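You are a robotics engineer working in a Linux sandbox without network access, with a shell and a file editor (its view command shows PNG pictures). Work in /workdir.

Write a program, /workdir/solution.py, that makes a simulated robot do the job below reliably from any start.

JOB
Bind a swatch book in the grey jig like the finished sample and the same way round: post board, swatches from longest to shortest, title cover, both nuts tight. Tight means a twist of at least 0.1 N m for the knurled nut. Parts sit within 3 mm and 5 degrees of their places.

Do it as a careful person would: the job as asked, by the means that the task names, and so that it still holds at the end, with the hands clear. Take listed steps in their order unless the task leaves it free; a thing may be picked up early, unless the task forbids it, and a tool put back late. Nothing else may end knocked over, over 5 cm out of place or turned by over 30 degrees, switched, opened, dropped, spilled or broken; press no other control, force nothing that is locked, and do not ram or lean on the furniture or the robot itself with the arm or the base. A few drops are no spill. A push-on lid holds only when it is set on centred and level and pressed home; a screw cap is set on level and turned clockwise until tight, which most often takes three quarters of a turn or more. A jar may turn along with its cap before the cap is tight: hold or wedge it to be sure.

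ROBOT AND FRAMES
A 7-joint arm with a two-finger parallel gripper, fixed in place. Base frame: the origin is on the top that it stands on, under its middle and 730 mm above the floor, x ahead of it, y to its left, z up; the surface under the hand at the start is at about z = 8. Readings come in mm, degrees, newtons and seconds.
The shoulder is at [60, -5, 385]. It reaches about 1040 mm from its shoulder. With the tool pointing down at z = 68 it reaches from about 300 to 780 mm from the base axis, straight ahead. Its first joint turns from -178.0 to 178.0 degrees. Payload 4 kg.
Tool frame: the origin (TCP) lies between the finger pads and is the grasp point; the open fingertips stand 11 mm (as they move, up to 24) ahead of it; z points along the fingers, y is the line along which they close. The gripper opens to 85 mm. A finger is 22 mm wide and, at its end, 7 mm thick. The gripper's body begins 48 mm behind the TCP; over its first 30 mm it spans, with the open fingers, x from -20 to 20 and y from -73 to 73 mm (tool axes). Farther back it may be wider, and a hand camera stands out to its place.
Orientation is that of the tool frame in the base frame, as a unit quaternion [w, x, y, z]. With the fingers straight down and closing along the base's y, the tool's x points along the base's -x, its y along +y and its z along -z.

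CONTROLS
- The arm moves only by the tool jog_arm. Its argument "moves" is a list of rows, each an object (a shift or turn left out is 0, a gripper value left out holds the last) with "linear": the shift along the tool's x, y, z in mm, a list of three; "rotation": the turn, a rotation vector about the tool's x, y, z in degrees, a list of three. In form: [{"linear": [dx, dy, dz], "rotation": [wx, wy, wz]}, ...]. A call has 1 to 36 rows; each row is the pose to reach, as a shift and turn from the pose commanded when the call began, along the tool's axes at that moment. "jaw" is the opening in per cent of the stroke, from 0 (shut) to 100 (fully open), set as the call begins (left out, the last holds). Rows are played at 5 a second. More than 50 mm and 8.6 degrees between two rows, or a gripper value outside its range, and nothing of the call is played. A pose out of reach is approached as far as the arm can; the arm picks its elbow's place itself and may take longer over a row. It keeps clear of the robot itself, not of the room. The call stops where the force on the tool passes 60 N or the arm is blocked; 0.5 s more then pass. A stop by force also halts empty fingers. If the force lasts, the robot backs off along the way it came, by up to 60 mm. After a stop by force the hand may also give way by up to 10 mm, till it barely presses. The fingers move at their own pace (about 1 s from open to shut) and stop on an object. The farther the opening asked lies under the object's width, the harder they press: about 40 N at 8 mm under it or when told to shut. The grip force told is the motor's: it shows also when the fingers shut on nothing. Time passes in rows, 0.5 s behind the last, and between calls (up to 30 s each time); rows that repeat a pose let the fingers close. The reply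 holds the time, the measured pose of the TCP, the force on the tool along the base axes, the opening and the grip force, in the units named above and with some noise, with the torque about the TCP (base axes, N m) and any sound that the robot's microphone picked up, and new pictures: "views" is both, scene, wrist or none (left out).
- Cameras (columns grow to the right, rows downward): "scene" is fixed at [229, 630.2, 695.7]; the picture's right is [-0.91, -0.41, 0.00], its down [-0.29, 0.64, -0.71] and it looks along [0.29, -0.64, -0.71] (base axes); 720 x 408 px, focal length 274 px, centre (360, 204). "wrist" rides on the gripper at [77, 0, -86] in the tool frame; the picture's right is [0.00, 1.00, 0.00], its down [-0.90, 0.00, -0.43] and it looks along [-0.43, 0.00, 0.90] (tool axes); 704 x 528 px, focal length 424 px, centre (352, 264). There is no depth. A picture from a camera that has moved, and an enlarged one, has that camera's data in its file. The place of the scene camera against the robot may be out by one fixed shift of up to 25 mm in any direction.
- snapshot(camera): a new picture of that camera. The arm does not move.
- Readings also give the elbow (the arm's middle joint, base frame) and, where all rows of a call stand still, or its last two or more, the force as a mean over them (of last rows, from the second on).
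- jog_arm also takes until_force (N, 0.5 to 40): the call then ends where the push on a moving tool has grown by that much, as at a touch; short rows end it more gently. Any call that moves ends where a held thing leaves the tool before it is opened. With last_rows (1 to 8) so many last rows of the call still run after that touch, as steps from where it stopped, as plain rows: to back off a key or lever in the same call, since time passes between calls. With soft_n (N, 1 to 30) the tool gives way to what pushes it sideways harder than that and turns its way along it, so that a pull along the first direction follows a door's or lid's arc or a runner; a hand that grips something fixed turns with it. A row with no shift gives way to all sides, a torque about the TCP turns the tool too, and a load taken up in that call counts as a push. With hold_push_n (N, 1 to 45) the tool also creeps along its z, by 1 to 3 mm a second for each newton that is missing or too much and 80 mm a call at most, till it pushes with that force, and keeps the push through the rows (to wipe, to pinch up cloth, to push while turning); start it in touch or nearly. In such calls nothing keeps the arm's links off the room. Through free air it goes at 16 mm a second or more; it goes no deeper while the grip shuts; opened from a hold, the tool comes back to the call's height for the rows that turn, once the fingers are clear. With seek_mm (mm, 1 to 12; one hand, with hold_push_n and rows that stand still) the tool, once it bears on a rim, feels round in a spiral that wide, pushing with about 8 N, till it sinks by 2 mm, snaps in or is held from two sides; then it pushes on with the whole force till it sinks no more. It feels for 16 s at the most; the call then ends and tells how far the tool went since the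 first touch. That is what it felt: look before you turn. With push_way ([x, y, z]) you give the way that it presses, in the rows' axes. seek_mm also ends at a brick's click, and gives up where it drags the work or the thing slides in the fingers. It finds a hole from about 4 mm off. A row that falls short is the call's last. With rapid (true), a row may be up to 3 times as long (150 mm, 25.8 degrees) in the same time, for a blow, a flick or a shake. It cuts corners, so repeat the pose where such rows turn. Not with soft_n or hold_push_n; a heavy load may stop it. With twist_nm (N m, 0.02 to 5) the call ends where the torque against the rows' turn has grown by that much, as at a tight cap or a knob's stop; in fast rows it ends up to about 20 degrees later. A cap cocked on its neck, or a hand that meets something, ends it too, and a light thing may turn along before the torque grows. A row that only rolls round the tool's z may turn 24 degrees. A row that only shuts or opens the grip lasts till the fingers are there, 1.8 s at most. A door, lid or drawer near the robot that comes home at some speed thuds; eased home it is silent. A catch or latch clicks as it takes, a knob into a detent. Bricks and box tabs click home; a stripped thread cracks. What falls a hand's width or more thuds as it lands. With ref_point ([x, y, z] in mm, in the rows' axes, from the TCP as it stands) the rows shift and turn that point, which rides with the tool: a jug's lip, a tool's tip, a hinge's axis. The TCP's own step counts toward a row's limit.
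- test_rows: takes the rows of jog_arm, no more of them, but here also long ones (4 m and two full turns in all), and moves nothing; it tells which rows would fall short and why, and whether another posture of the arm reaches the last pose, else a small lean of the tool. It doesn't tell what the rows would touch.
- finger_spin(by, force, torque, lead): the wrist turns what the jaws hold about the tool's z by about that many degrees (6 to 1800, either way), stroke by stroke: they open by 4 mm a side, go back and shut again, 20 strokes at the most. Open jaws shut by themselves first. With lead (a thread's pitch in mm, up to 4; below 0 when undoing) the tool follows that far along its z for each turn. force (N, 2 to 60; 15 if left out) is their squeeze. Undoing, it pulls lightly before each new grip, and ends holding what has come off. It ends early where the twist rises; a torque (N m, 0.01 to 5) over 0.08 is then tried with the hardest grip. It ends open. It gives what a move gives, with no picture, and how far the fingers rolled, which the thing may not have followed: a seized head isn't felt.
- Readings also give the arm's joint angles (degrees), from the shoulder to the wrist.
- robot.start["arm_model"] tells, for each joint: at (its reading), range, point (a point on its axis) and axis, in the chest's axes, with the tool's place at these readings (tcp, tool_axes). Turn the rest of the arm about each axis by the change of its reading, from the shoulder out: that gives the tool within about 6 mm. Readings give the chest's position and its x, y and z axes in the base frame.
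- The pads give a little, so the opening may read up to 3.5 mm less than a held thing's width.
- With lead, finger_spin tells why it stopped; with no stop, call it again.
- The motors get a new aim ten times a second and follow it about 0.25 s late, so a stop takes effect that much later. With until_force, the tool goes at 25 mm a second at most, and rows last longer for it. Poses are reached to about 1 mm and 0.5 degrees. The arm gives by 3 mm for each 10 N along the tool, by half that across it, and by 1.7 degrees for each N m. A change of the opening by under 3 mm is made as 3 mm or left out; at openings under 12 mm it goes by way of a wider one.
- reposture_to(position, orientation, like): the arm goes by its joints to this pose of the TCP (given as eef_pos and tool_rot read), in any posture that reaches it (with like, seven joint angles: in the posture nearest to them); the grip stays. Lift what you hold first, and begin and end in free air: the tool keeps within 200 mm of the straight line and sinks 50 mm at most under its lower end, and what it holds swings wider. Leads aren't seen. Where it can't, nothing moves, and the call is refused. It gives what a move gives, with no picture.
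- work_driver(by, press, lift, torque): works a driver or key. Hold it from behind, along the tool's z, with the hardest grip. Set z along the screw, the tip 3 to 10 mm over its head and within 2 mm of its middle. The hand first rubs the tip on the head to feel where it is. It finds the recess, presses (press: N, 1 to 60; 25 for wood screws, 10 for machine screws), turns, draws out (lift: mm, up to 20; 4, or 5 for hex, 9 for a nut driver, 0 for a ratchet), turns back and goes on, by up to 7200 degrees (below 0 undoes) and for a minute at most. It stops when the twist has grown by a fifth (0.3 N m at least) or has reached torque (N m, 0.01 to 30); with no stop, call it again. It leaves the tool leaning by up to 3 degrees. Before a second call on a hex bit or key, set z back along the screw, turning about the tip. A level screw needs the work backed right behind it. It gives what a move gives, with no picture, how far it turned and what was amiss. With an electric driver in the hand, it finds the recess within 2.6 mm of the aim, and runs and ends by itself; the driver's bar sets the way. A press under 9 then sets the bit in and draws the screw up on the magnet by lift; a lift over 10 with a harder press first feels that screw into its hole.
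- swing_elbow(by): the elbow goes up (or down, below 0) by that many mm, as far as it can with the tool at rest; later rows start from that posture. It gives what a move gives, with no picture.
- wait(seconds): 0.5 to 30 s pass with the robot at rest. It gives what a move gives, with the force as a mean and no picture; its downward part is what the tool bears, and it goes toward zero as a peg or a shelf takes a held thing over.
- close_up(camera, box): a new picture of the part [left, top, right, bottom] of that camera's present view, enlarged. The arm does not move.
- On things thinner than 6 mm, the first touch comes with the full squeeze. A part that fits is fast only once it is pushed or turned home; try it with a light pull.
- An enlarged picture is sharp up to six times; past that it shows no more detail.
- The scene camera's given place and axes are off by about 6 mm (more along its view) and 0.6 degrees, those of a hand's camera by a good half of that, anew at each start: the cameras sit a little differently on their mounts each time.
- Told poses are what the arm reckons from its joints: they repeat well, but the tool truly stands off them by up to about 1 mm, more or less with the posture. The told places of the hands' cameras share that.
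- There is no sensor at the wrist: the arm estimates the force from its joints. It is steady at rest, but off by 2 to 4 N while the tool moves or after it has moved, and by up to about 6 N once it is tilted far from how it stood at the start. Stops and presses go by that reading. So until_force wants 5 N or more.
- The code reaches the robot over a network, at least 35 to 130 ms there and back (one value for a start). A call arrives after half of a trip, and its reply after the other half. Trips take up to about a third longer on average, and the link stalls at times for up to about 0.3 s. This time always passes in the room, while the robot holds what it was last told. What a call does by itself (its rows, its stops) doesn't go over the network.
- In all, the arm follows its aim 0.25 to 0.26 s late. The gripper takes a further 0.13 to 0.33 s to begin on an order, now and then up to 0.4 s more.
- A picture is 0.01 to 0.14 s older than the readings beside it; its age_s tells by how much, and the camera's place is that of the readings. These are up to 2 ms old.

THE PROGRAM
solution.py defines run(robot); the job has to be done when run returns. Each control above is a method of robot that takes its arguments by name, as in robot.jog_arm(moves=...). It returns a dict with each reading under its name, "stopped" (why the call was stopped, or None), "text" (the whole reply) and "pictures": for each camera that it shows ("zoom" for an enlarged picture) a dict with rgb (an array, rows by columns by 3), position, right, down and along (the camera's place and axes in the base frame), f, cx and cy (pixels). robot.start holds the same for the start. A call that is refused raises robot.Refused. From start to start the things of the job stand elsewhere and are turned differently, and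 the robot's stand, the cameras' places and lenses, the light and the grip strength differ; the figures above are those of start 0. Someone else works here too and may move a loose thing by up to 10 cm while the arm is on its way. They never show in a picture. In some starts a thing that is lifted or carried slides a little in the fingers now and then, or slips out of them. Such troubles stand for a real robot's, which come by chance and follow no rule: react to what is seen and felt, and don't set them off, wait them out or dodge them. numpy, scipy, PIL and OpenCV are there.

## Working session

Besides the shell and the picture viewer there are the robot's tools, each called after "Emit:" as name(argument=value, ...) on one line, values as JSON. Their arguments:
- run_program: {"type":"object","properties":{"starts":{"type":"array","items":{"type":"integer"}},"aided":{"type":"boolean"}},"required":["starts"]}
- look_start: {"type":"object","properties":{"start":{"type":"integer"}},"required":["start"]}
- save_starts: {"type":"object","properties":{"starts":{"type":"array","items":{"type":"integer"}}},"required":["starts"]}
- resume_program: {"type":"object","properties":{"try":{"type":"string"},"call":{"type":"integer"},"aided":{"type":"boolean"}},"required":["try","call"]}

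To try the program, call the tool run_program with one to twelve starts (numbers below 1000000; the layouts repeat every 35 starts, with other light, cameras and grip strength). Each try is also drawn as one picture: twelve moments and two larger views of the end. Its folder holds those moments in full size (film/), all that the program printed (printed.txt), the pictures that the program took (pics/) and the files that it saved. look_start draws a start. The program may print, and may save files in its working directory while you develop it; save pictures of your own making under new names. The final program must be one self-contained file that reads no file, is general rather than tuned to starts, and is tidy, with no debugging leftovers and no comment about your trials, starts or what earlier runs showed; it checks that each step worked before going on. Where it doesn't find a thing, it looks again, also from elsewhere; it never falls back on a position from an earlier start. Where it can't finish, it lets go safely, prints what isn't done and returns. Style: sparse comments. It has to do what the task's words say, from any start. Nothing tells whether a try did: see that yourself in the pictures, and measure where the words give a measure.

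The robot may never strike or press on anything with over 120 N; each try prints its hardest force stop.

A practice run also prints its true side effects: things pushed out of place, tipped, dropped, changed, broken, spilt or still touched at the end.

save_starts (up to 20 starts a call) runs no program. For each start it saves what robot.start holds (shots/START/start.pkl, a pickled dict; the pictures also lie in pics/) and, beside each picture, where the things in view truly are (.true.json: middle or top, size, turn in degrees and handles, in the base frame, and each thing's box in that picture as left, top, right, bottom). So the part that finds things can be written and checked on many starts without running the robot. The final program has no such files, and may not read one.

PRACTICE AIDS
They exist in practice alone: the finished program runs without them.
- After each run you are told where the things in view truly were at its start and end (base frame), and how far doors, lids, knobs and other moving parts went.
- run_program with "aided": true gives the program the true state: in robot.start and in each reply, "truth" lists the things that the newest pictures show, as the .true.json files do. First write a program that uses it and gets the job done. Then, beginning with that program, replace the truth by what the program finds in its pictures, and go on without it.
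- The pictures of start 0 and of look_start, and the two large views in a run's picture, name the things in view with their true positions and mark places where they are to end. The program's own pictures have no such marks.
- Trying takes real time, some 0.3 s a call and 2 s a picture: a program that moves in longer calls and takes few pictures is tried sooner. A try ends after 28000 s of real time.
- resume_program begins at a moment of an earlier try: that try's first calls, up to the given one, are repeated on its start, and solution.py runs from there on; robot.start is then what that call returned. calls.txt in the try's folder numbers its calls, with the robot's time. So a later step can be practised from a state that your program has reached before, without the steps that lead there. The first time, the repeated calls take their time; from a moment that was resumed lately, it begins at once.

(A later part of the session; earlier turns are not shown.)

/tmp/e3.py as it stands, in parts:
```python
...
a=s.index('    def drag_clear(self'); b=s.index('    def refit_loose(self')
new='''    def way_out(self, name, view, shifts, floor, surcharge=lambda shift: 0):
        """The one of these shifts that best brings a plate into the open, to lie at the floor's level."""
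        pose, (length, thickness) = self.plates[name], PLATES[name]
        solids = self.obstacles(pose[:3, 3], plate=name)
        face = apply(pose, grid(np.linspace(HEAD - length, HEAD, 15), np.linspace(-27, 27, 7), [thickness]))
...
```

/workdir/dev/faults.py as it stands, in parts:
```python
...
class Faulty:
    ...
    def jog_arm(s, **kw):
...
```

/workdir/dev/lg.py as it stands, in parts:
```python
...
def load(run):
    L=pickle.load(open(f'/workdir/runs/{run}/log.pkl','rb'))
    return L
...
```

Emit:
run_program(starts=[100,101,102,103,104,105,106,107,108,109,110,111])

```text
start 100: the program ran to its end; ended at 822 s after 244 calls; force stops 0; side effects: none; picture: runs/062_start100/film.png
truly, at the start (base frame, mm): post board middle [475.0, 248.0, 28.0], turned -149.0 degrees; paper swatch middle [286.0, 173.0, 10.0], turned -179.0 degrees; paper swatch middle [775.0, 259.0, 10.0], turned 176.0 degrees; paper swatch middle [285.0, 341.0, 10.0], turned -179.0 degrees; paper swatch middle [764.0, 91.0, 10.0], turned 176.0 degrees; paper swatch middle [287.0, 89.0, 10.0], turned -179.0 degrees; paper swatch middle [780.0, 343.0, 10.0], turned 176.0 degrees; paper swatch middle [769.0, 175.0, 10.0], turned 176.0 degrees; title cover middle [285.0, 257.0, 10.0], turned -179.0 degrees; knurled nut middle [567.0, 71.0, 6.0], turned -101.0 degrees; knurled nut middle [427.0, 83.0, 6.0], turned 27.0 degrees; slat rest middle [286.0, 215.0, 4.0], turned -179.0 degrees; slat rest middle [530.0, 320.0, 4.0], turned 180.0 degrees
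truly, at the end (base frame, mm): post board middle [530.0, 140.0, 31.0], turned 180.0 degrees; paper swatch middle [535.0, 140.0, 13.0], turned 180.0 degrees; paper swatch middle [541.0, 140.0, 18.0], turned 179.0 degrees; paper swatch middle [546.0, 140.0, 22.0], turned 179.0 degrees; paper swatch middle [551.0, 140.0, 27.0], turned 180.0 degrees; paper swatch middle [556.0, 140.0, 31.0], turned 179.0 degrees; paper swatch middle [561.0, 140.0, 36.0], turned 179.0 degrees; paper swatch middle [566.0, 140.0, 40.0], turned 179.0 degrees; title cover middle [571.0, 140.0, 44.0], turned 179.0 degrees; knurled nut middle [601.0, 125.0, 51.0], turned -88.0 degrees; knurled nut middle [539.0, 125.0, 51.0], turned -16.0 degrees; finished sample middle [539.0, -45.0, 37.0], turned 174.0 degrees; slat rest middle [530.0, 320.0, 4.0], turned -180.0 degrees; slat rest middle [772.0, 217.0, 4.0], turned 176.0 degrees; slat rest middle [286.0, 215.0, 4.0], turned -179.0 degrees
truly, parts that move: second left window handle turns from 0 (shut) to 90 (open) degrees: 0 at the start, 0 to 0 on the way, 0 at the end; second left window sash turns from 0 (shut) to 80 (open) degrees: 0 at the start, 0 to 0 on the way, 0 at the end
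The swatch book is bound and both nuts are tight.

start 101: the program ran to its end; ended at 812 s after 245 calls; force stops 0; side effects: none; picture: runs/062_start101/film.png
truly, at the start (base frame, mm): post board middle [575.0, 346.0, 31.0], turned 3.0 degrees; paper swatch middle [280.0, 142.0, 10.0], turned 169.0 degrees; paper swatch middle [741.0, 159.0, 10.0], turned 179.0 degrees; paper swatch middle [312.0, 307.0, 10.0], turned 169.0 degrees; paper swatch middle [738.0, -9.0, 10.0], turned 179.0 degrees; paper swatch middle [264.0, 60.0, 10.0], turned 169.0 degrees; paper swatch middle [742.0, 243.0, 10.0], turned 179.0 degrees; paper swatch middle [740.0, 75.0, 10.0], turned 179.0 degrees; title cover middle [296.0, 225.0, 10.0], turned 169.0 degrees; knurled nut middle [435.0, 324.0, 6.0], turned -66.0 degrees; knurled nut middle [418.0, 95.0, 6.0], turned -47.0 degrees; finished sample middle [522.0, -37.0, 37.0], turned 145.0 degrees; second left window sash middle [539.0, -303.0, 585.0], turned to 0.0 degrees (shut 0.0, open 80.0); slat rest middle [740.0, 117.0, 4.0], turned 179.0 degrees
truly, at the end (base frame, mm): post board middle [530.0, 140.0, 31.0], turned 180.0 degrees; paper swatch middle [535.0, 140.0, 13.0], turned 180.0 degrees; paper swatch middle [540.0, 140.0, 18.0], turned 180.0 degrees; paper swatch middle [545.0, 140.0, 22.0], turned 180.0 degrees; paper swatch middle [551.0, 140.0, 27.0], turned 180.0 degrees; paper swatch middle [555.0, 140.0, 31.0], turned 179.0 degrees; paper swatch middle [561.0, 140.0, 36.0], turned 179.0 degrees; paper swatch middle [566.0, 140.0, 40.0], turned 179.0 degrees; title cover middle [571.0, 140.0, 44.0], turned 179.0 degrees; knurled nut middle [601.0, 125.0, 51.0], turned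 -113.0 degrees; knurled nut middle [539.0, 125.0, 51.0], turned -70.0 degrees; finished sample middle [522.0, -37.0, 37.0], turned 145.0 degrees; slat rest middle [530.0, 320.0, 4.0], turned -180.0 degrees; slat rest middle [740.0, 117.0, 4.0], turned 179.0 degrees; slat rest middle [288.0, 184.0, 4.0], turned 169.0 degrees
truly, parts that move: second left window sash turns from 0 (shut) to 80 (open) degrees: 0 at the start, 0 to 0 on the way, 0 at the end
The swatch book is bound and both nuts are tight.

start 102: the program ran to its end; ended at 811 s after 245 calls; force stops 0; side effects: none; picture: runs/062_start102/film.png
truly, at the start (base frame, mm): post board middle [533.0, 299.0, 31.0], turned 17.0 degrees; paper swatch middle [283.0, 139.0, 10.0], turned 166.0 degrees; paper swatch middle [730.0, 246.0, 10.0], turned 178.0 degrees; paper swatch middle [325.0, 302.0, 10.0], turned 166.0 degrees; paper swatch middle [724.0, 78.0, 10.0], turned 178.0 degrees; paper swatch middle [263.0, 57.0, 10.0], turned 166.0 degrees; paper swatch middle [733.0, 330.0, 10.0], turned 178.0 degrees; paper swatch middle [727.0, 162.0, 10.0], turned 178.0 degrees; title cover middle [304.0, 220.0, 10.0], turned 166.0 degrees; knurled nut middle [825.0, 391.0, 6.0], turned 41.0 degrees; knurled nut middle [638.0, 386.0, 6.0], turned 152.0 degrees; slat rest middle [294.0, 180.0, 4.0], turned 166.0 degrees; slat rest middle [518.0, 302.0, 4.0], turned 163.0 degrees
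truly, at the end (base frame, mm): post board middle [530.0, 140.0, 31.0], turned 180.0 degrees; paper swatch middle [535.0, 140.0, 13.0], turned 180.0 degrees; paper swatch middle [540.0, 139.0, 18.0], turned 180.0 degrees; paper swatch middle [545.0, 140.0, 22.0], turned 179.0 degrees; paper swatch middle [550.0, 140.0, 27.0], turned 179.0 degrees; paper swatch middle [555.0, 140.0, 31.0], turned 179.0 degrees; paper swatch middle [560.0, 140.0, 36.0], turned 179.0 degrees; paper swatch middle [565.0, 140.0, 40.0], turned 179.0 degrees; title cover middle [570.0, 139.0, 44.0], turned 180.0 degrees; knurled nut middle [539.0, 125.0, 51.0], turned 3.0 degrees; knurled nut middle [601.0, 125.0, 51.0], turned 78.0 degrees; finished sample middle [575.0, -61.0, 37.0], turned -165.0 degrees; slat rest middle [518.0, 302.0, 4.0], turned 163.0 degrees; slat rest middle [728.0, 204.0, 4.0], turned 178.0 degrees; slat rest middle [294.0, 180.0, 4.0], turned 166.0 degrees
truly, parts that move: second left window sash turns from 0 (shut) to 80 (open) degrees: 0 at the start, 0 to 0 on the way, 0 at the end
The swatch book is bound and both nuts are tight.

start 103: the program ran to its end; ended at 957 s after 265 calls; force stops 0; side effects: none; picture: runs/062_start103/film.png
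truly, at the start (base frame, mm): post board middle [519.0, -154.0, 31.0], turned -106.0 degrees; paper swatch middle [274.0, -201.0, 10.0], turned -171.0 degrees; paper swatch middle [730.0, -43.0, 10.0], turned 173.0 degrees; paper swatch middle [247.0, -35.0, 10.0], turned -171.0 degrees; paper swatch middle [711.0, -210.0, 10.0], turned 173.0 degrees; paper swatch middle [288.0, -284.0, 10.0], turned -171.0 degrees; paper swatch middle [739.0, 40.0, 10.0], turned 173.0 degrees; paper swatch middle [720.0, -127.0, 10.0], turned 173.0 degrees; title cover middle [261.0, -118.0, 10.0], turned -171.0 degrees; knurled nut middle [827.0, -154.0, 6.0], turned 32.0 degrees; knurled nut middle [424.0, -207.0, 6.0], turned -146.0 degrees; finished sample middle [515.0, -328.0, 37.0], turned -177.0 degrees; slat rest middle [267.0, -160.0, 4.0], turned -171.0 degrees; second left window handle middle [285.0, -529.0, 447.0], turned to 0.0 degrees (shut 0.0, open 90.0); slat rest middle [530.0, 20.0, 4.0], turned -180.0 degrees; slat rest middle [725.0, -85.0, 4.0], turned 173.0 degrees
truly, at the end (base frame, mm): post board middle [530.0, -160.0, 31.0], turned 180.0 degrees; paper swatch middle [534.0, -160.0, 13.0], turned 180.0 degrees; paper swatch middle [539.0, -160.0, 18.0], turned 180.0 degrees; paper swatch middle [544.0, -161.0, 22.0], turned 180.0 degrees; paper swatch middle [549.0, -161.0, 27.0], turned 180.0 degrees; paper swatch middle [554.0, -160.0, 31.0], turned 180.0 degrees; paper swatch middle [560.0, -161.0, 36.0], turned 180.0 degrees; paper swatch middle [565.0, -161.0, 40.0], turned 180.0 degrees; title cover middle [570.0, -160.0, 44.0], turned 180.0 degrees; knurled nut middle [601.0, -175.0, 51.0], turned 28.0 degrees; knurled nut middle [539.0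, -175.0, 51.0], turned 149.0 degrees; finished sample middle [515.0, -328.0, 37.0], turned -177.0 degrees; slat rest middle [530.0, 20.0, 4.0], turned -180.0 degrees; slat rest middle [725.0, -85.0, 4.0], turned 173.0 degrees; slat rest middle [267.0, -160.0, 4.0], turned -171.0 degrees
truly, parts that move: second left window handle turns from 0 (shut) to 90 (open) degrees: 0 at the start, 0 to 0 on the way, 0 at the end
The swatch book is bound and both nuts are tight.

start 104: the program ran to its end; ended at 863 s after 256 calls; force stops 0; side effects: none; picture: runs/062_start104/film.png
truly, at the start (base frame, mm): post board middle [553.0, 247.0, 31.0], turned -57.0 degrees; paper swatch middle [238.0, 100.0, 10.0], turned 167.0 degrees; paper swatch middle [713.0, 242.0, 10.0], turned 175.0 degrees; paper swatch middle [275.0, 264.0, 10.0], turned 167.0 degrees; paper swatch middle [697.0, 75.0, 10.0], turned 175.0 degrees; paper swatch middle [220.0, 18.0, 10.0], turned 167.0 degrees; paper swatch middle [721.0, 325.0, 10.0], turned 175.0 degrees; paper swatch middle [705.0, 158.0, 10.0], turned 175.0 degrees; title cover middle [257.0, 182.0, 10.0], turned 167.0 degrees; knurled nut middle [366.0, 173.0, 6.0], turned -4.0 degrees; knurled nut middle [419.0, 232.0, 6.0], turned 34.0 degrees; slat rest middle [480.0, 320.0, 4.0], turned 180.0 degrees; slat rest middle [247.0, 141.0, 4.0], turned 167.0 degrees
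truly, at the end (base frame, mm): post board middle [480.0, 140.0, 31.0], turned 180.0 degrees; paper swatch middle [484.0, 140.0, 13.0], turned 180.0 degrees; paper swatch middle [489.0, 140.0, 18.0], turned 180.0 degrees; paper swatch middle [494.0, 139.0, 22.0], turned 180.0 degrees; paper swatch middle [499.0, 140.0, 27.0], turned 180.0 degrees; paper swatch middle [504.0, 140.0, 31.0], turned 180.0 degrees; paper swatch middle [510.0, 140.0, 36.0], turned 179.0 degrees; paper swatch middle [515.0, 140.0, 40.0], turned 179.0 degrees; title cover middle [520.0, 140.0, 44.0], turned 179.0 degrees; knurled nut middle [551.0, 125.0, 51.0], turned -49.0 degrees; knurled nut middle [489.0, 125.0, 51.0], turned -11.0 degrees; finished sample middle [446.0, -61.0, 37.0], turned 165.0 degrees; slat rest middle [480.0, 320.0, 4.0], turned 180.0 degrees; slat rest middle [709.0, 200.0, 4.0], turned 175.0 degrees; slat rest middle [247.0, 141.0, 4.0], turned 167.0 degrees
truly, parts that move: second left window handle turns from 0 (shut) to 90 (open) degrees: 0 at the start, 0 to 0 on the way, 0 at the end; second left window sash turns from 0 (shut) to 80 (open) degrees: 0 at the start, 0 to 0 on the way, 0 at the end
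The swatch book is bound and both nuts are tight.

start 105: the program ran to its end; ended at 829 s after 243 calls; force stops 0; side effects: none; picture: runs/062_start105/film.png
truly, at the start (base frame, mm): post board middle [552.0, 199.0, 30.0], turned 36.0 degrees; paper swatch middle [272.0, 31.0, 10.0], turned -175.0 degrees; paper swatch middle [755.0, 125.0, 10.0], turned 177.0 degrees; paper swatch middle [258.0, 199.0, 10.0], turned -175.0 degrees; paper swatch middle [747.0, -43.0, 10.0], turned 177.0 degrees; paper swatch middle [280.0, -53.0, 10.0], turned -175.0 degrees; paper swatch middle [759.0, 209.0, 10.0], turned 177.0 degrees; paper swatch middle [751.0, 41.0, 10.0], turned 177.0 degrees; title cover middle [265.0, 115.0, 10.0], turned -175.0 degrees; knurled nut middle [842.0, 277.0, 6.0], turned 6.0 degrees; knurled nut middle [426.0, 139.0, 6.0], turned -161.0 degrees; second left window handle middle [285.0, -329.0, 447.0], turned to 0.0 degrees (shut 0.0, open 90.0); finished sample middle [485.0, -157.0, 37.0], turned 156.0 degrees; second left window sash middle [539.0, -403.0, 585.0], turned to 0.0 degrees (shut 0.0, open 80.0)
truly, at the end (base frame, mm): post board middle [530.0, 40.0, 31.0], turned 180.0 degrees; paper swatch middle [535.0, 40.0, 13.0], turned 180.0 degrees; paper swatch middle [540.0, 40.0, 18.0], turned 180.0 degrees; paper swatch middle [545.0, 40.0, 22.0], turned 180.0 degrees; paper swatch middle [550.0, 40.0, 27.0], turned 180.0 degrees; paper swatch middle [555.0, 40.0, 31.0], turned 179.0 degrees; paper swatch middle [560.0, 40.0, 36.0], turned 180.0 degrees; paper swatch middle [565.0, 40.0, 40.0], turned 180.0 degrees; title cover middle [570.0, 40.0, 44.0], turned 179.0 degrees; knurled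 nut middle [539.0, 25.0, 51.0], turned -42.0 degrees; knurled nut middle [601.0, 25.0, 51.0], turned 155.0 degrees; finished sample middle [485.0, -157.0, 37.0], turned 156.0 degrees; slat rest middle [513.0, 227.0, 4.0], turned 179.0 degrees; slat rest middle [753.0, 83.0, 4.0], turned 177.0 degrees; slat rest middle [269.0, 73.0, 4.0], turned -175.0 degrees
truly, parts that move: second left window handle turns from 0 (shut) to 90 (open) degrees: 0 at the start, 0 to 0 on the way, 0 at the end; second left window sash turns from 0 (shut) to 80 (open) degrees: 0 at the start, 0 to 0 on the way, 0 at the end
The swatch book is bound and both nuts are tight.

start 106: the program ran to its end; ended at 871 s after 258 calls; force stops 0; side effects: none; picture: runs/062_start106/film.png
truly, at the start (base frame, mm): post board middle [526.0, 297.0, 31.0], turned -20.0 degrees; paper swatch middle [315.0, 115.0, 10.0], turned -171.0 degrees; paper swatch middle [769.0, 232.0, 10.0], turned 168.0 degrees; paper swatch middle [287.0, 280.0, 10.0], turned -171.0 degrees; paper swatch middle [734.0, 68.0, 10.0], turned 168.0 degrees; paper swatch middle [329.0, 32.0, 10.0], turned -171.0 degrees; paper swatch middle [786.0, 314.0, 10.0], turned 168.0 degrees; paper swatch middle [751.0, 150.0, 10.0], turned 168.0 degrees; title cover middle [301.0, 198.0, 10.0], turned -171.0 degrees; knurled nut middle [650.0, -107.0, 6.0], turned 72.0 degrees; knurled nut middle [279.0, 359.0, 6.0], turned -96.0 degrees; slat rest middle [308.0, 156.0, 4.0], turned -171.0 degrees; slat rest middle [572.0, 331.0, 4.0], turned 173.0 degrees; finished sample middle [517.0, -36.0, 37.0], turned 171.0 degrees
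truly, at the end (base frame, mm): post board middle [530.0, 140.0, 31.0], turned 180.0 degrees; paper swatch middle [535.0, 140.0, 13.0], turned 180.0 degrees; paper swatch middle [540.0, 139.0, 18.0], turned 180.0 degrees; paper swatch middle [545.0, 140.0, 22.0], turned 180.0 degrees; paper swatch middle [550.0, 140.0, 27.0], turned 180.0 degrees; paper swatch middle [555.0, 140.0, 31.0], turned -180.0 degrees; paper swatch middle [560.0, 140.0, 36.0], turned -180.0 degrees; paper swatch middle [565.0, 140.0, 40.0], turned -180.0 degrees; title cover middle [571.0, 140.0, 44.0], turned 179.0 degrees; knurled nut middle [601.0, 125.0, 51.0], turned 136.0 degrees; knurled nut middle [539.0, 125.0, 51.0], turned -154.0 degrees; finished sample middle [517.0, -36.0, 37.0], turned 171.0 degrees; slat rest middle [572.0, 331.0, 4.0], turned 173.0 degrees; slat rest middle [760.0, 191.0, 4.0], turned 168.0 degrees; slat rest middle [308.0, 156.0, 4.0], turned -171.0 degrees
truly, parts that move: second left window sash turns from 0 (shut) to 80 (open) degrees: 0 at the start, 0 to 0 on the way, 0 at the end
The swatch book is bound and both nuts are tight.

start 107: the program ran to its end; ended at 814 s after 244 calls; force stops 0; side effects: none; picture: runs/062_start107/film.png
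truly, at the start (base frame, mm): post board middle [545.0, 303.0, 31.0], turned 145.0 degrees; paper swatch middle [307.0, 115.0, 10.0], turned -162.0 degrees; paper swatch middle [736.0, 248.0, 10.0], turned 180.0 degrees; paper swatch middle [255.0, 275.0, 10.0], turned -162.0 degrees; paper swatch middle [735.0, 80.0, 10.0], turned 180.0 degrees; paper swatch middle [333.0, 35.0, 10.0], turned -162.0 degrees; paper swatch middle [736.0, 332.0, 10.0], turned 180.0 degrees; paper swatch middle [736.0, 164.0, 10.0], turned 180.0 degrees; title cover middle [281.0, 195.0, 10.0], turned -162.0 degrees; knurled nut middle [332.0, 381.0, 6.0], turned 112.0 degrees; knurled nut middle [553.0, 76.0, 6.0], turned -84.0 degrees; slat rest middle [294.0, 155.0, 4.0], turned -162.0 degrees; slat rest middle [529.0, 322.0, 4.0], turned 175.0 degrees
truly, at the end (base frame, mm): post board middle [530.0, 140.0, 31.0], turned 180.0 degrees; paper swatch middle [535.0, 140.0, 13.0], turned 180.0 degrees; paper swatch middle [540.0, 140.0, 18.0], turned 180.0 degrees; paper swatch middle [545.0, 140.0, 22.0], turned 180.0 degrees; paper swatch middle [550.0, 140.0, 27.0], turned 179.0 degrees; paper swatch middle [555.0, 140.0, 31.0], turned 179.0 degrees; paper swatch middle [559.0, 140.0, 36.0], turned 180.0 degrees; paper swatch middle [565.0, 139.0, 40.0], turned 180.0 degrees; title cover middle [570.0, 140.0, 44.0], turned 180.0 degrees; knurled nut middle [539.0, 125.0, 51.0], turned 45.0 degrees; knurled nut middle [601.0, 125.0, 51.0], turned -162.0 degrees; finished sample middle [536.0, -16.0, 37.0], turned 167.0 degrees; slat rest middle [529.0, 322.0, 4.0], turned 175.0 degrees; slat rest middle [736.0, 206.0, 4.0], turned 180.0 degrees; slat rest middle [294.0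, 155.0, 4.0], turned -162.0 degrees
truly, parts that move: second left window sash turns from 0 (shut) to 80 (open) degrees: 0 at the start, 0 to 0 on the way, 0 at the end
The swatch book is bound and both nuts are tight.

start 108: the program ran to its end; ended at 836 s after 254 calls; force stops 0; side effects: none; picture: runs/062_start108/film.png
truly, at the start (base frame, mm): post board middle [499.0, 169.0, 31.0], turned -94.0 degrees; paper swatch middle [301.0, 128.0, 10.0], turned 171.0 degrees; paper swatch middle [777.0, 148.0, 10.0], turned 170.0 degrees; paper swatch middle [328.0, 294.0, 10.0], turned 171.0 degrees; paper swatch middle [748.0, -18.0, 10.0], turned 170.0 degrees; paper swatch middle [287.0, 45.0, 10.0], turned 171.0 degrees; paper swatch middle [792.0, 230.0, 10.0], turned 170.0 degrees; paper swatch middle [763.0, 65.0, 10.0], turned 170.0 degrees; title cover middle [315.0, 211.0, 10.0], turned 171.0 degrees; knurled nut middle [654.0, 114.0, 6.0], turned 163.0 degrees; knurled nut middle [608.0, 81.0, 6.0], turned -171.0 degrees; second left window handle middle [285.0, -229.0, 447.0], turned to 0.0 degrees (shut 0.0, open 90.0); finished sample middle [530.0, -52.0, 37.0], turned -165.0 degrees; slat rest middle [308.0, 170.0, 4.0], turned 171.0 degrees; slat rest middle [530.0, 320.0, 4.0], turned -180.0 degrees; second left window sash middle [539.0, -303.0, 585.0], turned to 0.0 degrees (shut 0.0, open 80.0)
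truly, at the end (base frame, mm): post board middle [530.0, 140.0, 31.0], turned 180.0 degrees; paper swatch middle [535.0, 140.0, 13.0], turned 180.0 degrees; paper swatch middle [540.0, 140.0, 18.0], turned 180.0 degrees; paper swatch middle [544.0, 140.0, 22.0], turned 180.0 degrees; paper swatch middle [549.0, 140.0, 27.0], turned 180.0 degrees; paper swatch middle [554.0, 140.0, 31.0], turned 179.0 degrees; paper swatch middle [559.0, 140.0, 36.0], turned 179.0 degrees; paper swatch middle [564.0, 140.0, 40.0], turned 179.0 degrees; title cover middle [569.0, 140.0, 44.0], turned 180.0 degrees; knurled nut middle [539.0, 125.0, 51.0], turned 152.0 degrees; knurled nut middle [601.0, 125.0, 51.0], turned 113.0 degrees; finished sample middle [530.0, -52.0, 37.0], turned -165.0 degrees; slat rest middle [530.0, 320.0, 4.0], turned -180.0 degrees; slat rest middle [770.0, 107.0, 4.0], turned 170.0 degrees; slat rest middle [308.0, 170.0, 4.0], turned 171.0 degrees
truly, parts that move: second left window handle turns from 0 (shut) to 90 (open) degrees: 0 at the start, 0 to 0 on the way, 0 at the end; second left window sash turns from 0 (shut) to 80 (open) degrees: 0 at the start, 0 to 0 on the way, 0 at the end
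The swatch book is bound and both nuts are tight.

start 109: the program ran to its end; ended at 815 s after 243 calls; force stops 0; side effects: none; picture: runs/062_start109/film.png
truly, at the start (base frame, mm): post board middle [512.0, 288.0, 31.0], turned 165.0 degrees; paper swatch middle [331.0, 107.0, 10.0], turned -178.0 degrees; paper swatch middle [728.0, 171.0, 10.0], turned 180.0 degrees; paper swatch middle [326.0, 275.0, 10.0], turned -178.0 degrees; paper swatch middle [728.0, 3.0, 10.0], turned 180.0 degrees; paper swatch middle [333.0, 23.0, 10.0], turned -178.0 degrees; paper swatch middle [729.0, 255.0, 10.0], turned 180.0 degrees; paper swatch middle [728.0, 87.0, 10.0], turned 180.0 degrees; title cover middle [328.0, 191.0, 10.0], turned -178.0 degrees; knurled nut middle [835.0, 192.0, 6.0], turned 52.0 degrees; knurled nut middle [510.0, 80.0, 6.0], turned 122.0 degrees; slat rest middle [512.0, 288.0, 4.0], turned 165.0 degrees; slat rest middle [329.0, 149.0, 4.0], turned -178.0 degrees; slat rest middle [728.0, 129.0, 4.0], turned 180.0 degrees; finished sample middle [522.0, -43.0, 37.0], turned -175.0 degrees
truly, at the end (base frame, mm): post board middle [530.0, 140.0, 31.0], turned 180.0 degrees; paper swatch middle [535.0, 140.0, 13.0], turned 180.0 degrees; paper swatch middle [540.0, 139.0, 18.0], turned 180.0 degrees; paper swatch middle [545.0, 140.0, 22.0], turned 180.0 degrees; paper swatch middle [550.0, 140.0, 27.0], turned 180.0 degrees; paper swatch middle [555.0, 140.0, 31.0], turned 180.0 degrees; paper swatch middle [560.0, 140.0, 36.0], turned 180.0 degrees; paper swatch middle [565.0, 140.0, 40.0], turned 180.0 degrees; title cover middle [570.0, 140.0, 44.0], turned 180.0 degrees; knurled nut middle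 [539.0, 125.0, 51.0], turned 34.0 degrees; knurled nut middle [601.0, 125.0, 51.0], turned 39.0 degrees; finished sample middle [522.0, -43.0, 37.0], turned -175.0 degrees; slat rest middle [512.0, 288.0, 4.0], turned 165.0 degrees; slat rest middle [728.0, 129.0, 4.0], turned 180.0 degrees; slat rest middle [329.0, 149.0, 4.0], turned -178.0 degrees
truly, parts that move: second left window handle turns from 0 (shut) to 90 (open) degrees: 0 at the start, 0 to 0 on the way, 0 at the end; second left window sash turns from 0 (shut) to 80 (open) degrees: 0 at the start, 0 to 0 on the way, 0 at the end
The swatch book is bound and both nuts are tight.

start 110: the program ran to its end; ended at 934 s after 270 calls; force stops 0; side effects: none; picture: runs/062_start110/film.png
truly, at the start (base frame, mm): post board middle [605.0, 268.0, 31.0], turned -60.0 degrees; paper swatch middle [272.0, 154.0, 10.0], turned -169.0 degrees; paper swatch middle [777.0, 157.0, 10.0], turned -174.0 degrees; paper swatch middle [240.0, 319.0, 10.0], turned -169.0 degrees; paper swatch middle [794.0, -10.0, 10.0], turned -174.0 degrees; paper swatch middle [287.0, 72.0, 10.0], turned -169.0 degrees; paper swatch middle [769.0, 241.0, 10.0], turned -174.0 degrees; paper swatch middle [785.0, 73.0, 10.0], turned -174.0 degrees; title cover middle [256.0, 237.0, 10.0], turned -169.0 degrees; knurled nut middle [513.0, 191.0, 6.0], turned -18.0 degrees; knurled nut middle [473.0, 214.0, 6.0], turned -98.0 degrees; slat rest middle [530.0, 320.0, 4.0], turned 180.0 degrees; slat rest middle [264.0, 196.0, 4.0], turned -169.0 degrees; finished sample middle [498.0, -31.0, 37.0], turned -151.0 degrees
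truly, at the end (base frame, mm): post board middle [530.0, 140.0, 31.0], turned 180.0 degrees; paper swatch middle [535.0, 140.0, 13.0], turned 180.0 degrees; paper swatch middle [541.0, 140.0, 18.0], turned 180.0 degrees; paper swatch middle [546.0, 140.0, 22.0], turned 179.0 degrees; paper swatch middle [550.0, 140.0, 27.0], turned 180.0 degrees; paper swatch middle [556.0, 140.0, 31.0], turned 180.0 degrees; paper swatch middle [560.0, 140.0, 36.0], turned 179.0 degrees; paper swatch middle [565.0, 140.0, 40.0], turned 179.0 degrees; title cover middle [570.0, 140.0, 44.0], turned 180.0 degrees; knurled nut middle [539.0, 125.0, 51.0], turned -102.0 degrees; knurled nut middle [601.0, 125.0, 51.0], turned -119.0 degrees; finished sample middle [498.0, -31.0, 37.0], turned -151.0 degrees; slat rest middle [530.0, 320.0, 4.0], turned 180.0 degrees; slat rest middle [781.0, 115.0, 4.0], turned -174.0 degrees; slat rest middle [264.0, 196.0, 4.0], turned -169.0 degrees
truly, parts that move: second left window sash turns from 0 (shut) to 80 (open) degrees: 0 at the start, 0 to 0 on the way, 0 at the end
The swatch book is bound and both nuts are tight.

start 111: the program ran to its end; ended at 814 s after 244 calls; force stops 0; side effects: none; picture: runs/062_start111/film.png
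truly, at the start (base frame, mm): post board middle [606.0, 171.0, 30.0], turned 114.0 degrees; paper swatch middle [313.0, 70.0, 10.0], turned 170.0 degrees; paper swatch middle [783.0, 103.0, 10.0], turned -179.0 degrees; paper swatch middle [341.0, 235.0, 10.0], turned 170.0 degrees; paper swatch middle [788.0, -65.0, 10.0], turned -179.0 degrees; paper swatch middle [298.0, -13.0, 10.0], turned 170.0 degrees; paper swatch middle [781.0, 187.0, 10.0], turned -179.0 degrees; paper swatch middle [786.0, 19.0, 10.0], turned -179.0 degrees; title cover middle [327.0, 153.0, 10.0], turned 170.0 degrees; knurled nut middle [583.0, -34.0, 6.0], turned 53.0 degrees; knurled nut middle [473.0, 137.0, 6.0], turned -115.0 degrees; finished sample middle [508.0, -135.0, 37.0], turned 176.0 degrees; second left window handle middle [285.0, -329.0, 447.0], turned to 0.0 degrees (shut 0.0, open 90.0); second left window sash middle [539.0, -403.0, 585.0], turned to 0.0 degrees (shut 0.0, open 80.0); slat rest middle [784.0, 61.0, 4.0], turned -179.0 degrees; slat rest middle [320.0, 111.0, 4.0], turned 170.0 degrees
truly, at the end (base frame, mm): post board middle [530.0, 40.0, 31.0], turned 180.0 degrees; paper swatch middle [534.0, 40.0, 13.0], turned 180.0 degrees; paper swatch middle [539.0, 40.0, 18.0], turned 180.0 degrees; paper swatch middle [544.0, 40.0, 22.0], turned 180.0 degrees; paper swatch middle [549.0, 40.0, 27.0], turned 180.0 degrees; paper swatch middle [555.0, 40.0, 31.0], turned 179.0 degrees; paper swatch middle [560.0, 40.0, 36.0], turned 180.0 degrees; paper swatch middle [565.0, 40.0, 40.0], turned 180.0 degrees; title cover middle [570.0, 40.0, 44.0], turned 180.0 degrees; knurled nut middle [601.0, 25.0, 51.0], turned 40.0 degrees; knurled nut middle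 [539.0, 25.0, 51.0], turned -152.0 degrees; finished sample middle [508.0, -135.0, 37.0], turned 176.0 degrees; slat rest middle [530.0, 220.0, 4.0], turned -180.0 degrees; slat rest middle [320.0, 111.0, 4.0], turned 170.0 degrees; slat rest middle [784.0, 61.0, 4.0], turned -179.0 degrees
truly, parts that move: second left window handle turns from 0 (shut) to 90 (open) degrees: 0 at the start, 0 to 0 on the way, 0 at the end; second left window sash turns from 0 (shut) to 80 (open) degrees: 0 at the start, 0 to 0 on the way, 0 at the end
The swatch book is bound and both nuts are tight.
```

```bash
cd /workdir && ls runs/062_start103 && sed -n '1,3p' runs/062_start103/calls.txt | cut -c1-300; tail -14 runs/062_start103/calls.txt | cut -c1-260; for r in runs/062_start*; do echo "$r: $(grep -ci 'thud\|left the\|crack\|slip\|slid' $r/calls.txt) $(grep -c finger_spin $r/calls.txt) $(grep -c reposture $r/calls.txt)"; done; cat runs/062_start*/calls.txt | sed 's/[-0-9.]\+/N/g' | cut -c1-140 | sort | uniq -c | sort -rn | head -20
```

```text
calls.txt
film
film.png
pics
printed.txt
solution.py
1 2.1 s jog_arm
2 11.5 s reposture_to
3 13.5 s jog_arm
252 929.7 s jog_arm
253 932.2 s jog_arm
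254 936.2 s jog_arm
255 938.5 s jog_arm
256 939.6 s jog_arm
257 940.4 s jog_arm
258 942.9 s jog_arm
259 943.9 s jog_arm
260 946.1 s jog_arm
261 948.6 s jog_arm
262 952.6 s jog_arm
263 954.7 s jog_arm
264 955.7 s jog_arm
265 957.1 s jog_arm
runs/062_start100: 0 6 1
runs/062_start101: 0 6 1
runs/062_start102: 0 6 1
runs/062_start103: 0 6 1
runs/062_start104: 0 6 1
runs/062_start105: 0 6 1
runs/062_start106: 0 6 1
runs/062_start107: 0 6 1
runs/062_start108: 0 6 1
runs/062_start109: 0 6 1
runs/062_start110: 0 6 1
runs/062_start111: 0 6 1
   2927 N N s jog_arm
     72 N N s finger_spin
     12 N N s reposture_to
```

View /workdir/runs/062_start103/film.png

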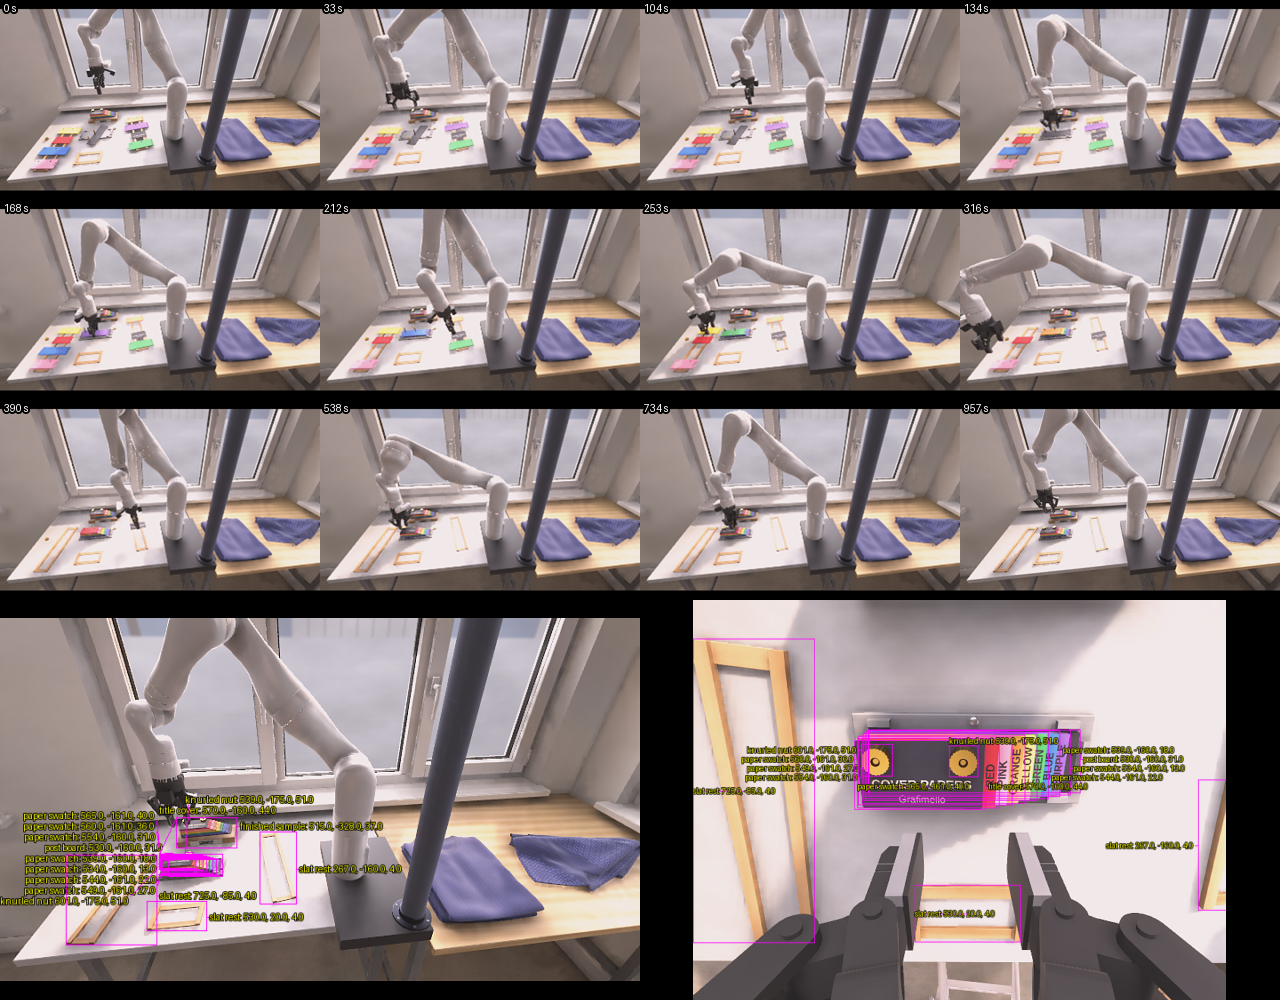

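```bash
cd /workdir && ls runs/062_start103/pics | head -4; python3 - <<'EOF'
import glob,json,os,re
import numpy as np
def seq(s):
    out=[]
    for f in sorted(glob.glob(f'runs/062_start{s}/pics/*wrist*.json')):
        d=json.load(open(f)); out.append((int(os.path.basename(f).split('_')[0]), np.round(d['position']).astype(int).tolist()))
    return out
for s in range(100,112):
    q=seq(s); print(s,len(q),' '.join(str(b[0]-a[0]) for a,b in zip(q,q[1:])))
EOF
```

```text
000_scene.json
000_scene.png
000_wrist.json
000_wrist.png
100 75 4 1 2 1 2 1 2 2 8 1 8 2 2 7 3 4 6 2 2 7 3 3 6 2 2 7 2 4 5 3 1 7 2 4 5 2 2 6 3 3 6 2 1 7 2 3 6 2 1 7 2 3 6 1 1 7 2 3 6 1 1 2 6 1 3 17 1 2 2 5 1 4 16 1
101 74 4 1 2 1 2 1 4 1 9 2 7 3 1 8 3 4 6 2 2 7 3 3 6 2 2 7 2 4 5 3 1 7 2 4 5 3 1 7 2 3 6 2 1 7 2 4 5 2 1 7 2 4 5 1 1 7 2 3 6 1 2 5 2 3 16 1 2 2 5 1 4 16 1
102 74 4 1 2 1 2 1 4 1 9 2 7 3 1 8 3 4 6 2 2 7 2 4 6 2 2 7 2 3 6 2 2 6 3 3 6 2 1 7 2 4 5 2 2 6 3 3 5 2 2 6 2 4 5 1 1 7 2 3 6 1 2 6 1 3 17 1 2 2 5 2 3 16 1
103 87 4 1 2 1 2 1 2 2 2 2 2 1 8 1 8 2 2 7 2 4 6 2 2 7 2 3 6 2 2 6 3 3 6 2 1 7 2 4 5 2 1 7 2 4 5 2 2 6 2 4 5 2 1 7 2 3 6 1 1 7 2 3 5 1 3 6 1 2 1 3 5 1 3 17 1 2 2 1 1 2 2 5 1 3 18 1
104 79 4 1 2 1 2 1 4 1 8 2 7 3 1 8 3 3 6 3 1 7 3 3 6 2 2 7 2 3 6 2 2 6 3 3 6 2 1 7 2 4 5 2 2 6 3 3 5 2 2 6 2 4 5 1 1 7 2 3 6 1 2 7 1 2 1 2 6 1 3 17 1 2 2 5 1 4 16 1
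105 74 4 1 2 1 2 1 2 2 8 2 7 3 1 8 3 4 6 2 2 7 3 3 6 2 2 7 2 4 5 3 1 7 2 4 5 2 2 6 3 3 6 2 1 7 2 3 6 2 1 7 2 3 6 1 1 6 3 3 5 1 3 5 1 3 17 1 2 2 5 2 3 16 1
106 77 4 1 2 1 2 1 2 2 10 1 8 3 1 8 2 4 6 3 1 7 3 3 6 3 1 7 3 3 6 2 1 7 3 3 6 2 1 7 2 4 5 6 2 1 7 2 4 5 2 1 7 2 4 5 1 1 8 1 6 3 3 5 1 3 5 1 3 17 1 2 2 5 2 3 17 1
107 75 4 1 2 1 2 1 2 2 8 1 8 2 2 7 3 4 6 2 2 7 3 3 6 2 2 7 2 4 5 3 1 7 2 4 5 3 1 7 2 3 6 2 1 7 2 4 5 2 1 7 2 4 5 1 1 7 2 3 6 1 2 6 1 3 17 1 2 1 2 6 1 3 16 1
108 78 4 1 2 1 2 1 2 2 8 1 8 2 2 7 3 4 6 2 2 7 3 3 6 2 2 7 2 3 6 2 2 6 3 3 6 2 1 7 2 4 5 3 1 6 4 1 1 7 2 3 6 2 1 7 2 3 6 1 1 6 3 3 5 1 3 5 1 3 17 1 2 2 5 1 4 16 1
109 74 4 1 2 1 2 1 2 2 8 1 8 2 2 7 3 4 6 2 2 7 3 3 6 2 2 7 2 4 5 3 1 7 2 4 5 3 1 7 2 4 5 2 1 7 2 4 5 2 2 6 3 3 5 1 2 6 2 4 5 1 2 6 1 3 17 1 2 2 5 2 3 16 1
110 86 4 1 2 1 2 1 2 2 2 2 2 2 2 7 2 7 2 2 7 2 4 5 3 1 7 2 4 5 3 1 9 1 1 7 3 1 1 7 2 4 5 2 2 6 3 3 5 2 2 6 2 4 5 2 1 7 2 3 6 2 1 6 3 3 5 1 1 7 2 3 5 2 2 5 1 3 18 1 2 2 6 1 3 16 1
111 74 4 1 2 1 2 1 2 2 8 1 8 3 1 8 3 4 6 2 2 7 3 3 6 2 2 7 2 4 5 3 1 7 2 4 5 3 1 7 2 3 6 2 1 7 2 4 5 2 1 7 2 4 5 1 1 7 2 3 6 1 2 5 2 3 16 1 2 2 5 1 4 17 1
```

```bash
cd /workdir && python3 - <<'EOF'
import glob,json,os
import numpy as np, cv2
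def seq(s): return sorted(glob.glob(f'runs/062_start{s}/pics/*wrist*.png'))
def find(s,pat):
    q=seq(s); n=[int(os.path.basename(f).split('_')[0]) for f in q]; d=[b-a for a,b in zip(n,n[1:])]
    for i in range(len(d)):
        if d[i:i+len(pat)]==pat: return q,i
rows=[]
for s,pat,offs in [(103,[6,1,2,1,3,5],[-1,0,1,2,4,5]),(104,[7,1,2,1,2,6],[-1,0,1,2,4,5]),(106,[5,6,2,1],[-1,0,1,2,3,4]),(106,[8,1,6,3],[-1,0,1,2,3,4]),(108,[6,4,1,1,7],[0,1,2,3,4,5]),(110,[9,1,1,7,3,1,1,7],[0,1,3,4,5,7])]:
    q,i=find(s,pat); row=[]
    for o in offs:
        f=q[i+o]; im=cv2.resize(cv2.imread(f),(264,198),interpolation=cv2.INTER_AREA)
        p=np.round(json.load(open(f[:-4]+'.json'))['position']).astype(int).tolist()
        cv2.rectangle(im,(0,0),(264,14),(0,0,0),-1); cv2.putText(im,f"{s}:{os.path.basename(f)[:3]} {p}",(2,11),0,0.4,(0,255,255),1); row.append(im)
    rows.append(np.hstack(row))
cv2.imwrite('/tmp/m.png',np.vstack(rows))
EOF
```

```text
(no output)
```

View /tmp/m.png

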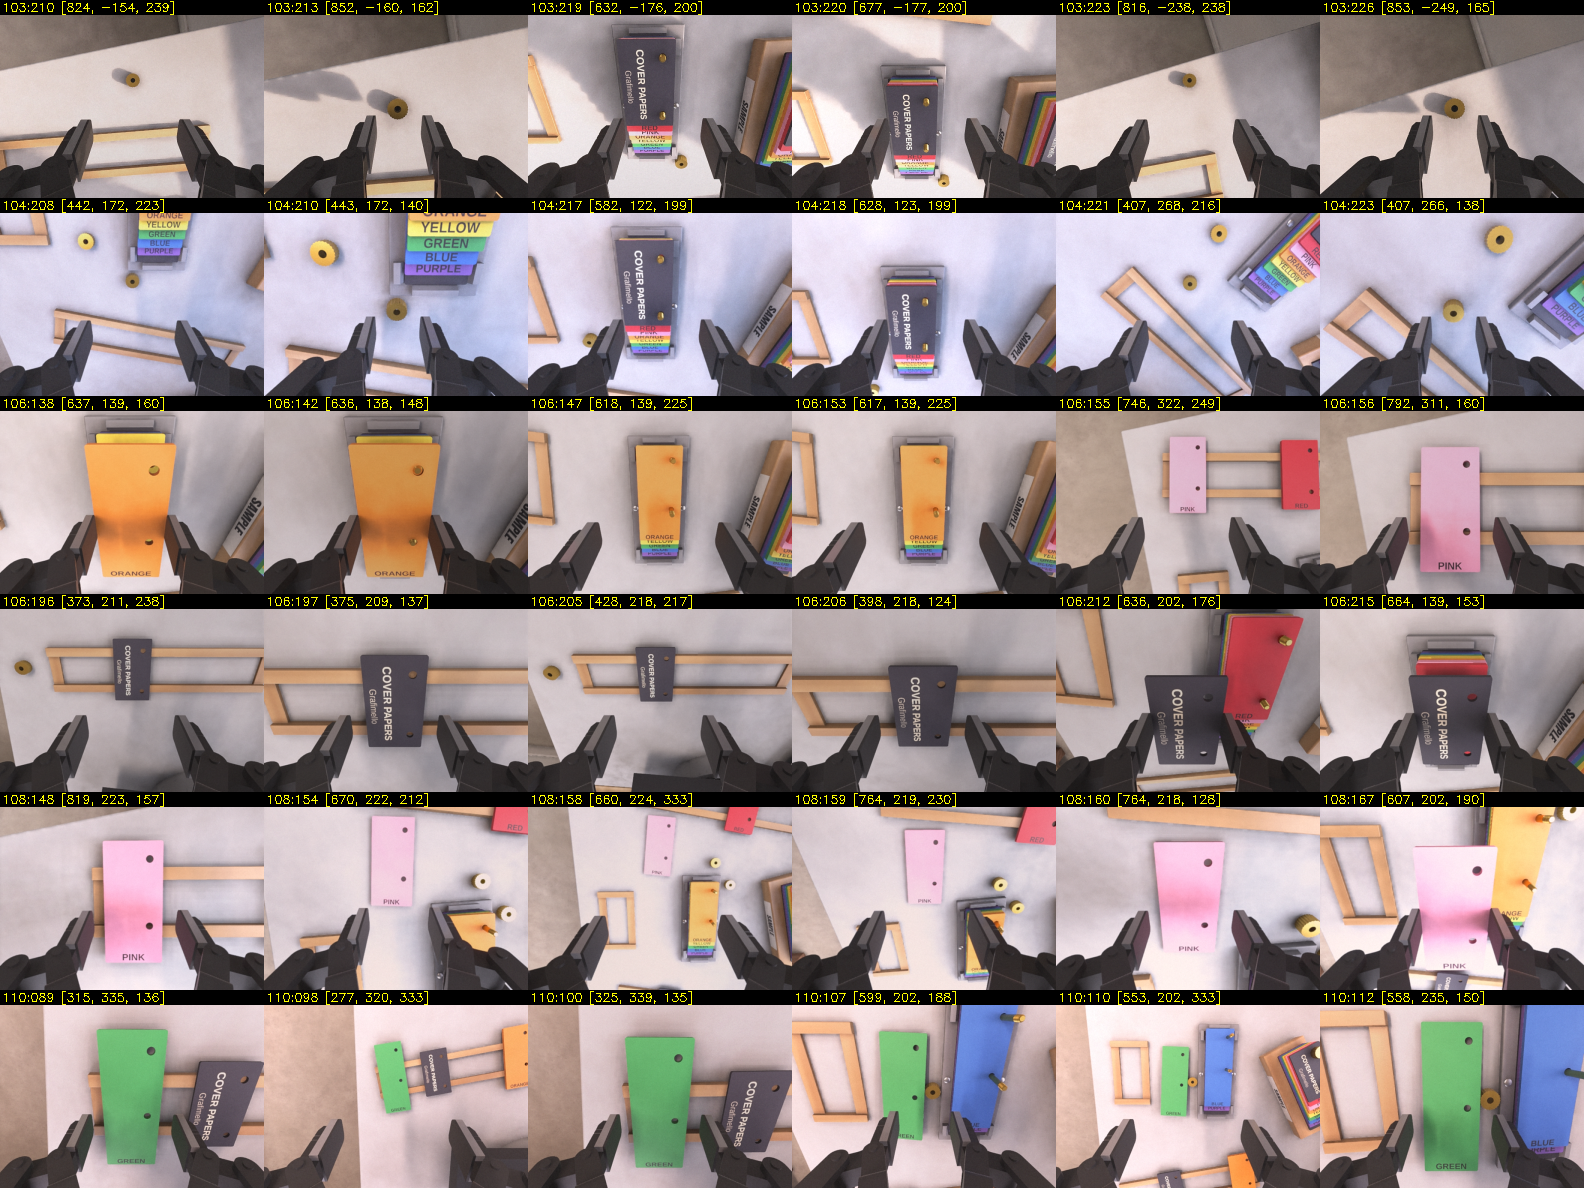

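```bash
cd /workdir && for r in runs/061_start*; do echo -n "$(basename $r): "; grep "^[0-9]* jog_arm {'moves': 17}" $r/log.txt | tail -2 | sed 's/.* M \[[^,]*,[^,]*, \([^]]*\)\] w \([0-9.]*\) \([0-9.]*\).*/Mz \1 grip \3;/' | tr '\n' ' '; echo; done
cat > dev/twist_check.py <<'EOF'
# practice only: twists both nuts of a finished try clockwise, a little at a time, and prints the torque met
import numpy as np
from scipy.spatial.transform import Rotation
def run(robot):
    r = robot.start
    def rot(r):
        w, x, y, z = r["tool_rot"]; return Rotation.from_quat([x, y, z, w]).as_matrix()
    def go(r, p, n=6, **kw):
        d = rot(r).T @ (np.array(p) - r["eef_pos"])
        return robot.jog_arm(moves=[{"linear": (d * min(1, (k + 1) / n)).tolist()} for k in range(n + 3)], **kw)
    home = np.array(r["eef_pos"])
    r = robot.jog_arm(moves=[{"linear": [0, 0, 0]}], views="wrist")
    x = 480 if home[0] < 515 or 545 < home[0] < 560 else 530
    other = home + ((62, 0, 0) if abs(home[0] - x - 9) < 5 else (-62, 0, 0))
    for p in (home, other):
        r = go(r, p, jaw=40); r = go(r, p - (0, 0, 115), 10)
        r = robot.jog_arm(moves=[{"linear": [0, 0, 0]}] * 8, jaw=0); m0 = r["ft_torque"][2]; out = []
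        for _ in range(8):
            r = robot.jog_arm(moves=[{"rotation": [0, 0, 0.5]}] * 3); out.append(round(m0 - r["ft_torque"][2], 2))
        print("width", r["width"], "twist by half degrees", out)
        r = robot.jog_arm(moves=[{"linear": [0, 0, 0]}] * 5, jaw=40); r = go(r, p)
EOF
cp dev/twist_check.py solution.py; for s in 100 101 102 103 104 105 106 107 108 109 110 111; do echo -n "$s:$(tail -1 runs/062_start$s/calls.txt | cut -d' ' -f1) "; done
```

```text
061_start77: Mz 0.32 grip 33.6; Mz 0.23 grip 33.9; 
061_start78: Mz 0.25 grip 19.5; Mz 0.12 grip 20.0; 
061_start79: Mz 0.29 grip 39.5; Mz 0.46 grip 39.5; 
061_start80: Mz 0.38 grip 43.7; Mz 0.09 grip 43.4; 
061_start81: Mz 0.27 grip 25.8; Mz 0.12 grip 25.5; 
061_start82: Mz 0.17 grip 36.9; Mz 0.27 grip 36.6; 
061_start83: Mz 0.12 grip 36.8; Mz 0.3 grip 36.2; 
061_start84: Mz 0.13 grip 45.3; Mz 0.17 grip 45.0; 
061_start85: Mz 0.28 grip 39.3; Mz 0.21 grip 38.6; 
061_start86: Mz 0.09 grip 29.0; Mz 0.32 grip 29.0; 
061_start87: Mz 0.3 grip 37.8; Mz 0.28 grip 37.5; 
061_start88: Mz -0.02 grip 43.4; Mz 0.08 grip 43.3; 
100:244 101:245 102:245 103:265 104:256 105:243 106:258 107:244 108:254 109:243 110:270 111:244 
```

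Emit:
resume_program(try="062_start103", call=265, aided=true)

```text
start 103: the program ran to its end; ended at 1004 s after 27 calls; force stops 0; side effects: none; picture: runs/063_start103/film.png
truly, at the start (base frame, mm): post board middle [519.0, -154.0, 31.0], turned -106.0 degrees; paper swatch middle [274.0, -201.0, 10.0], turned -171.0 degrees; paper swatch middle [730.0, -43.0, 10.0], turned 173.0 degrees; paper swatch middle [247.0, -35.0, 10.0], turned -171.0 degrees; paper swatch middle [711.0, -210.0, 10.0], turned 173.0 degrees; paper swatch middle [288.0, -284.0, 10.0], turned -171.0 degrees; paper swatch middle [739.0, 40.0, 10.0], turned 173.0 degrees; paper swatch middle [720.0, -127.0, 10.0], turned 173.0 degrees; title cover middle [261.0, -118.0, 10.0], turned -171.0 degrees; knurled nut middle [827.0, -154.0, 6.0], turned 32.0 degrees; knurled nut middle [424.0, -207.0, 6.0], turned -146.0 degrees; finished sample middle [515.0, -328.0, 37.0], turned -177.0 degrees; slat rest middle [267.0, -160.0, 4.0], turned -171.0 degrees; second left window handle middle [285.0, -529.0, 447.0], turned to 0.0 degrees (shut 0.0, open 90.0); slat rest middle [530.0, 20.0, 4.0], turned -180.0 degrees; slat rest middle [725.0, -85.0, 4.0], turned 173.0 degrees
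truly, at the end (base frame, mm): post board middle [530.0, -160.0, 31.0], turned 180.0 degrees; paper swatch middle [535.0, -160.0, 13.0], turned 180.0 degrees; paper swatch middle [540.0, -160.0, 18.0], turned 180.0 degrees; paper swatch middle [544.0, -161.0, 22.0], turned 180.0 degrees; paper swatch middle [549.0, -161.0, 27.0], turned 180.0 degrees; paper swatch middle [554.0, -160.0, 31.0], turned 180.0 degrees; paper swatch middle [560.0, -161.0, 36.0], turned 180.0 degrees; paper swatch middle [565.0, -161.0, 40.0], turned 180.0 degrees; title cover middle [570.0, -160.0, 44.0], turned 180.0 degrees; knurled nut middle [601.0, -175.0, 51.0], turned 28.0 degrees; knurled nut middle [539.0, -175.0, 51.0], turned 149.0 degrees; slat rest middle [725.0, -85.0, 4.0], turned 173.0 degrees; finished sample middle [515.0, -328.0, 37.0], turned -177.0 degrees; slat rest middle [530.0, 20.0, 4.0], turned -180.0 degrees; slat rest middle [267.0, -160.0, 4.0], turned -171.0 degrees
truly, parts that move: second left window handle turns from 0 (shut) to 90 (open) degrees: 0 at the start, 0 to 0 on the way, 0 at the end
width 19.6 twist by half degrees [-0.06, -0.06, -0.1, -0.1, -0.09, -0.13, -0.13, -0.1]
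width 20.0 twist by half degrees [-0.15, -0.11, -0.14, -0.17, -0.15, -0.14, -0.14, -0.14]
```

```bash
cd /workdir && cp final_v3k.py solution.py && md5sum solution.py
```

```text
c93ac28f6edcb1f1d96e2eff94c1ac13  solution.py
```

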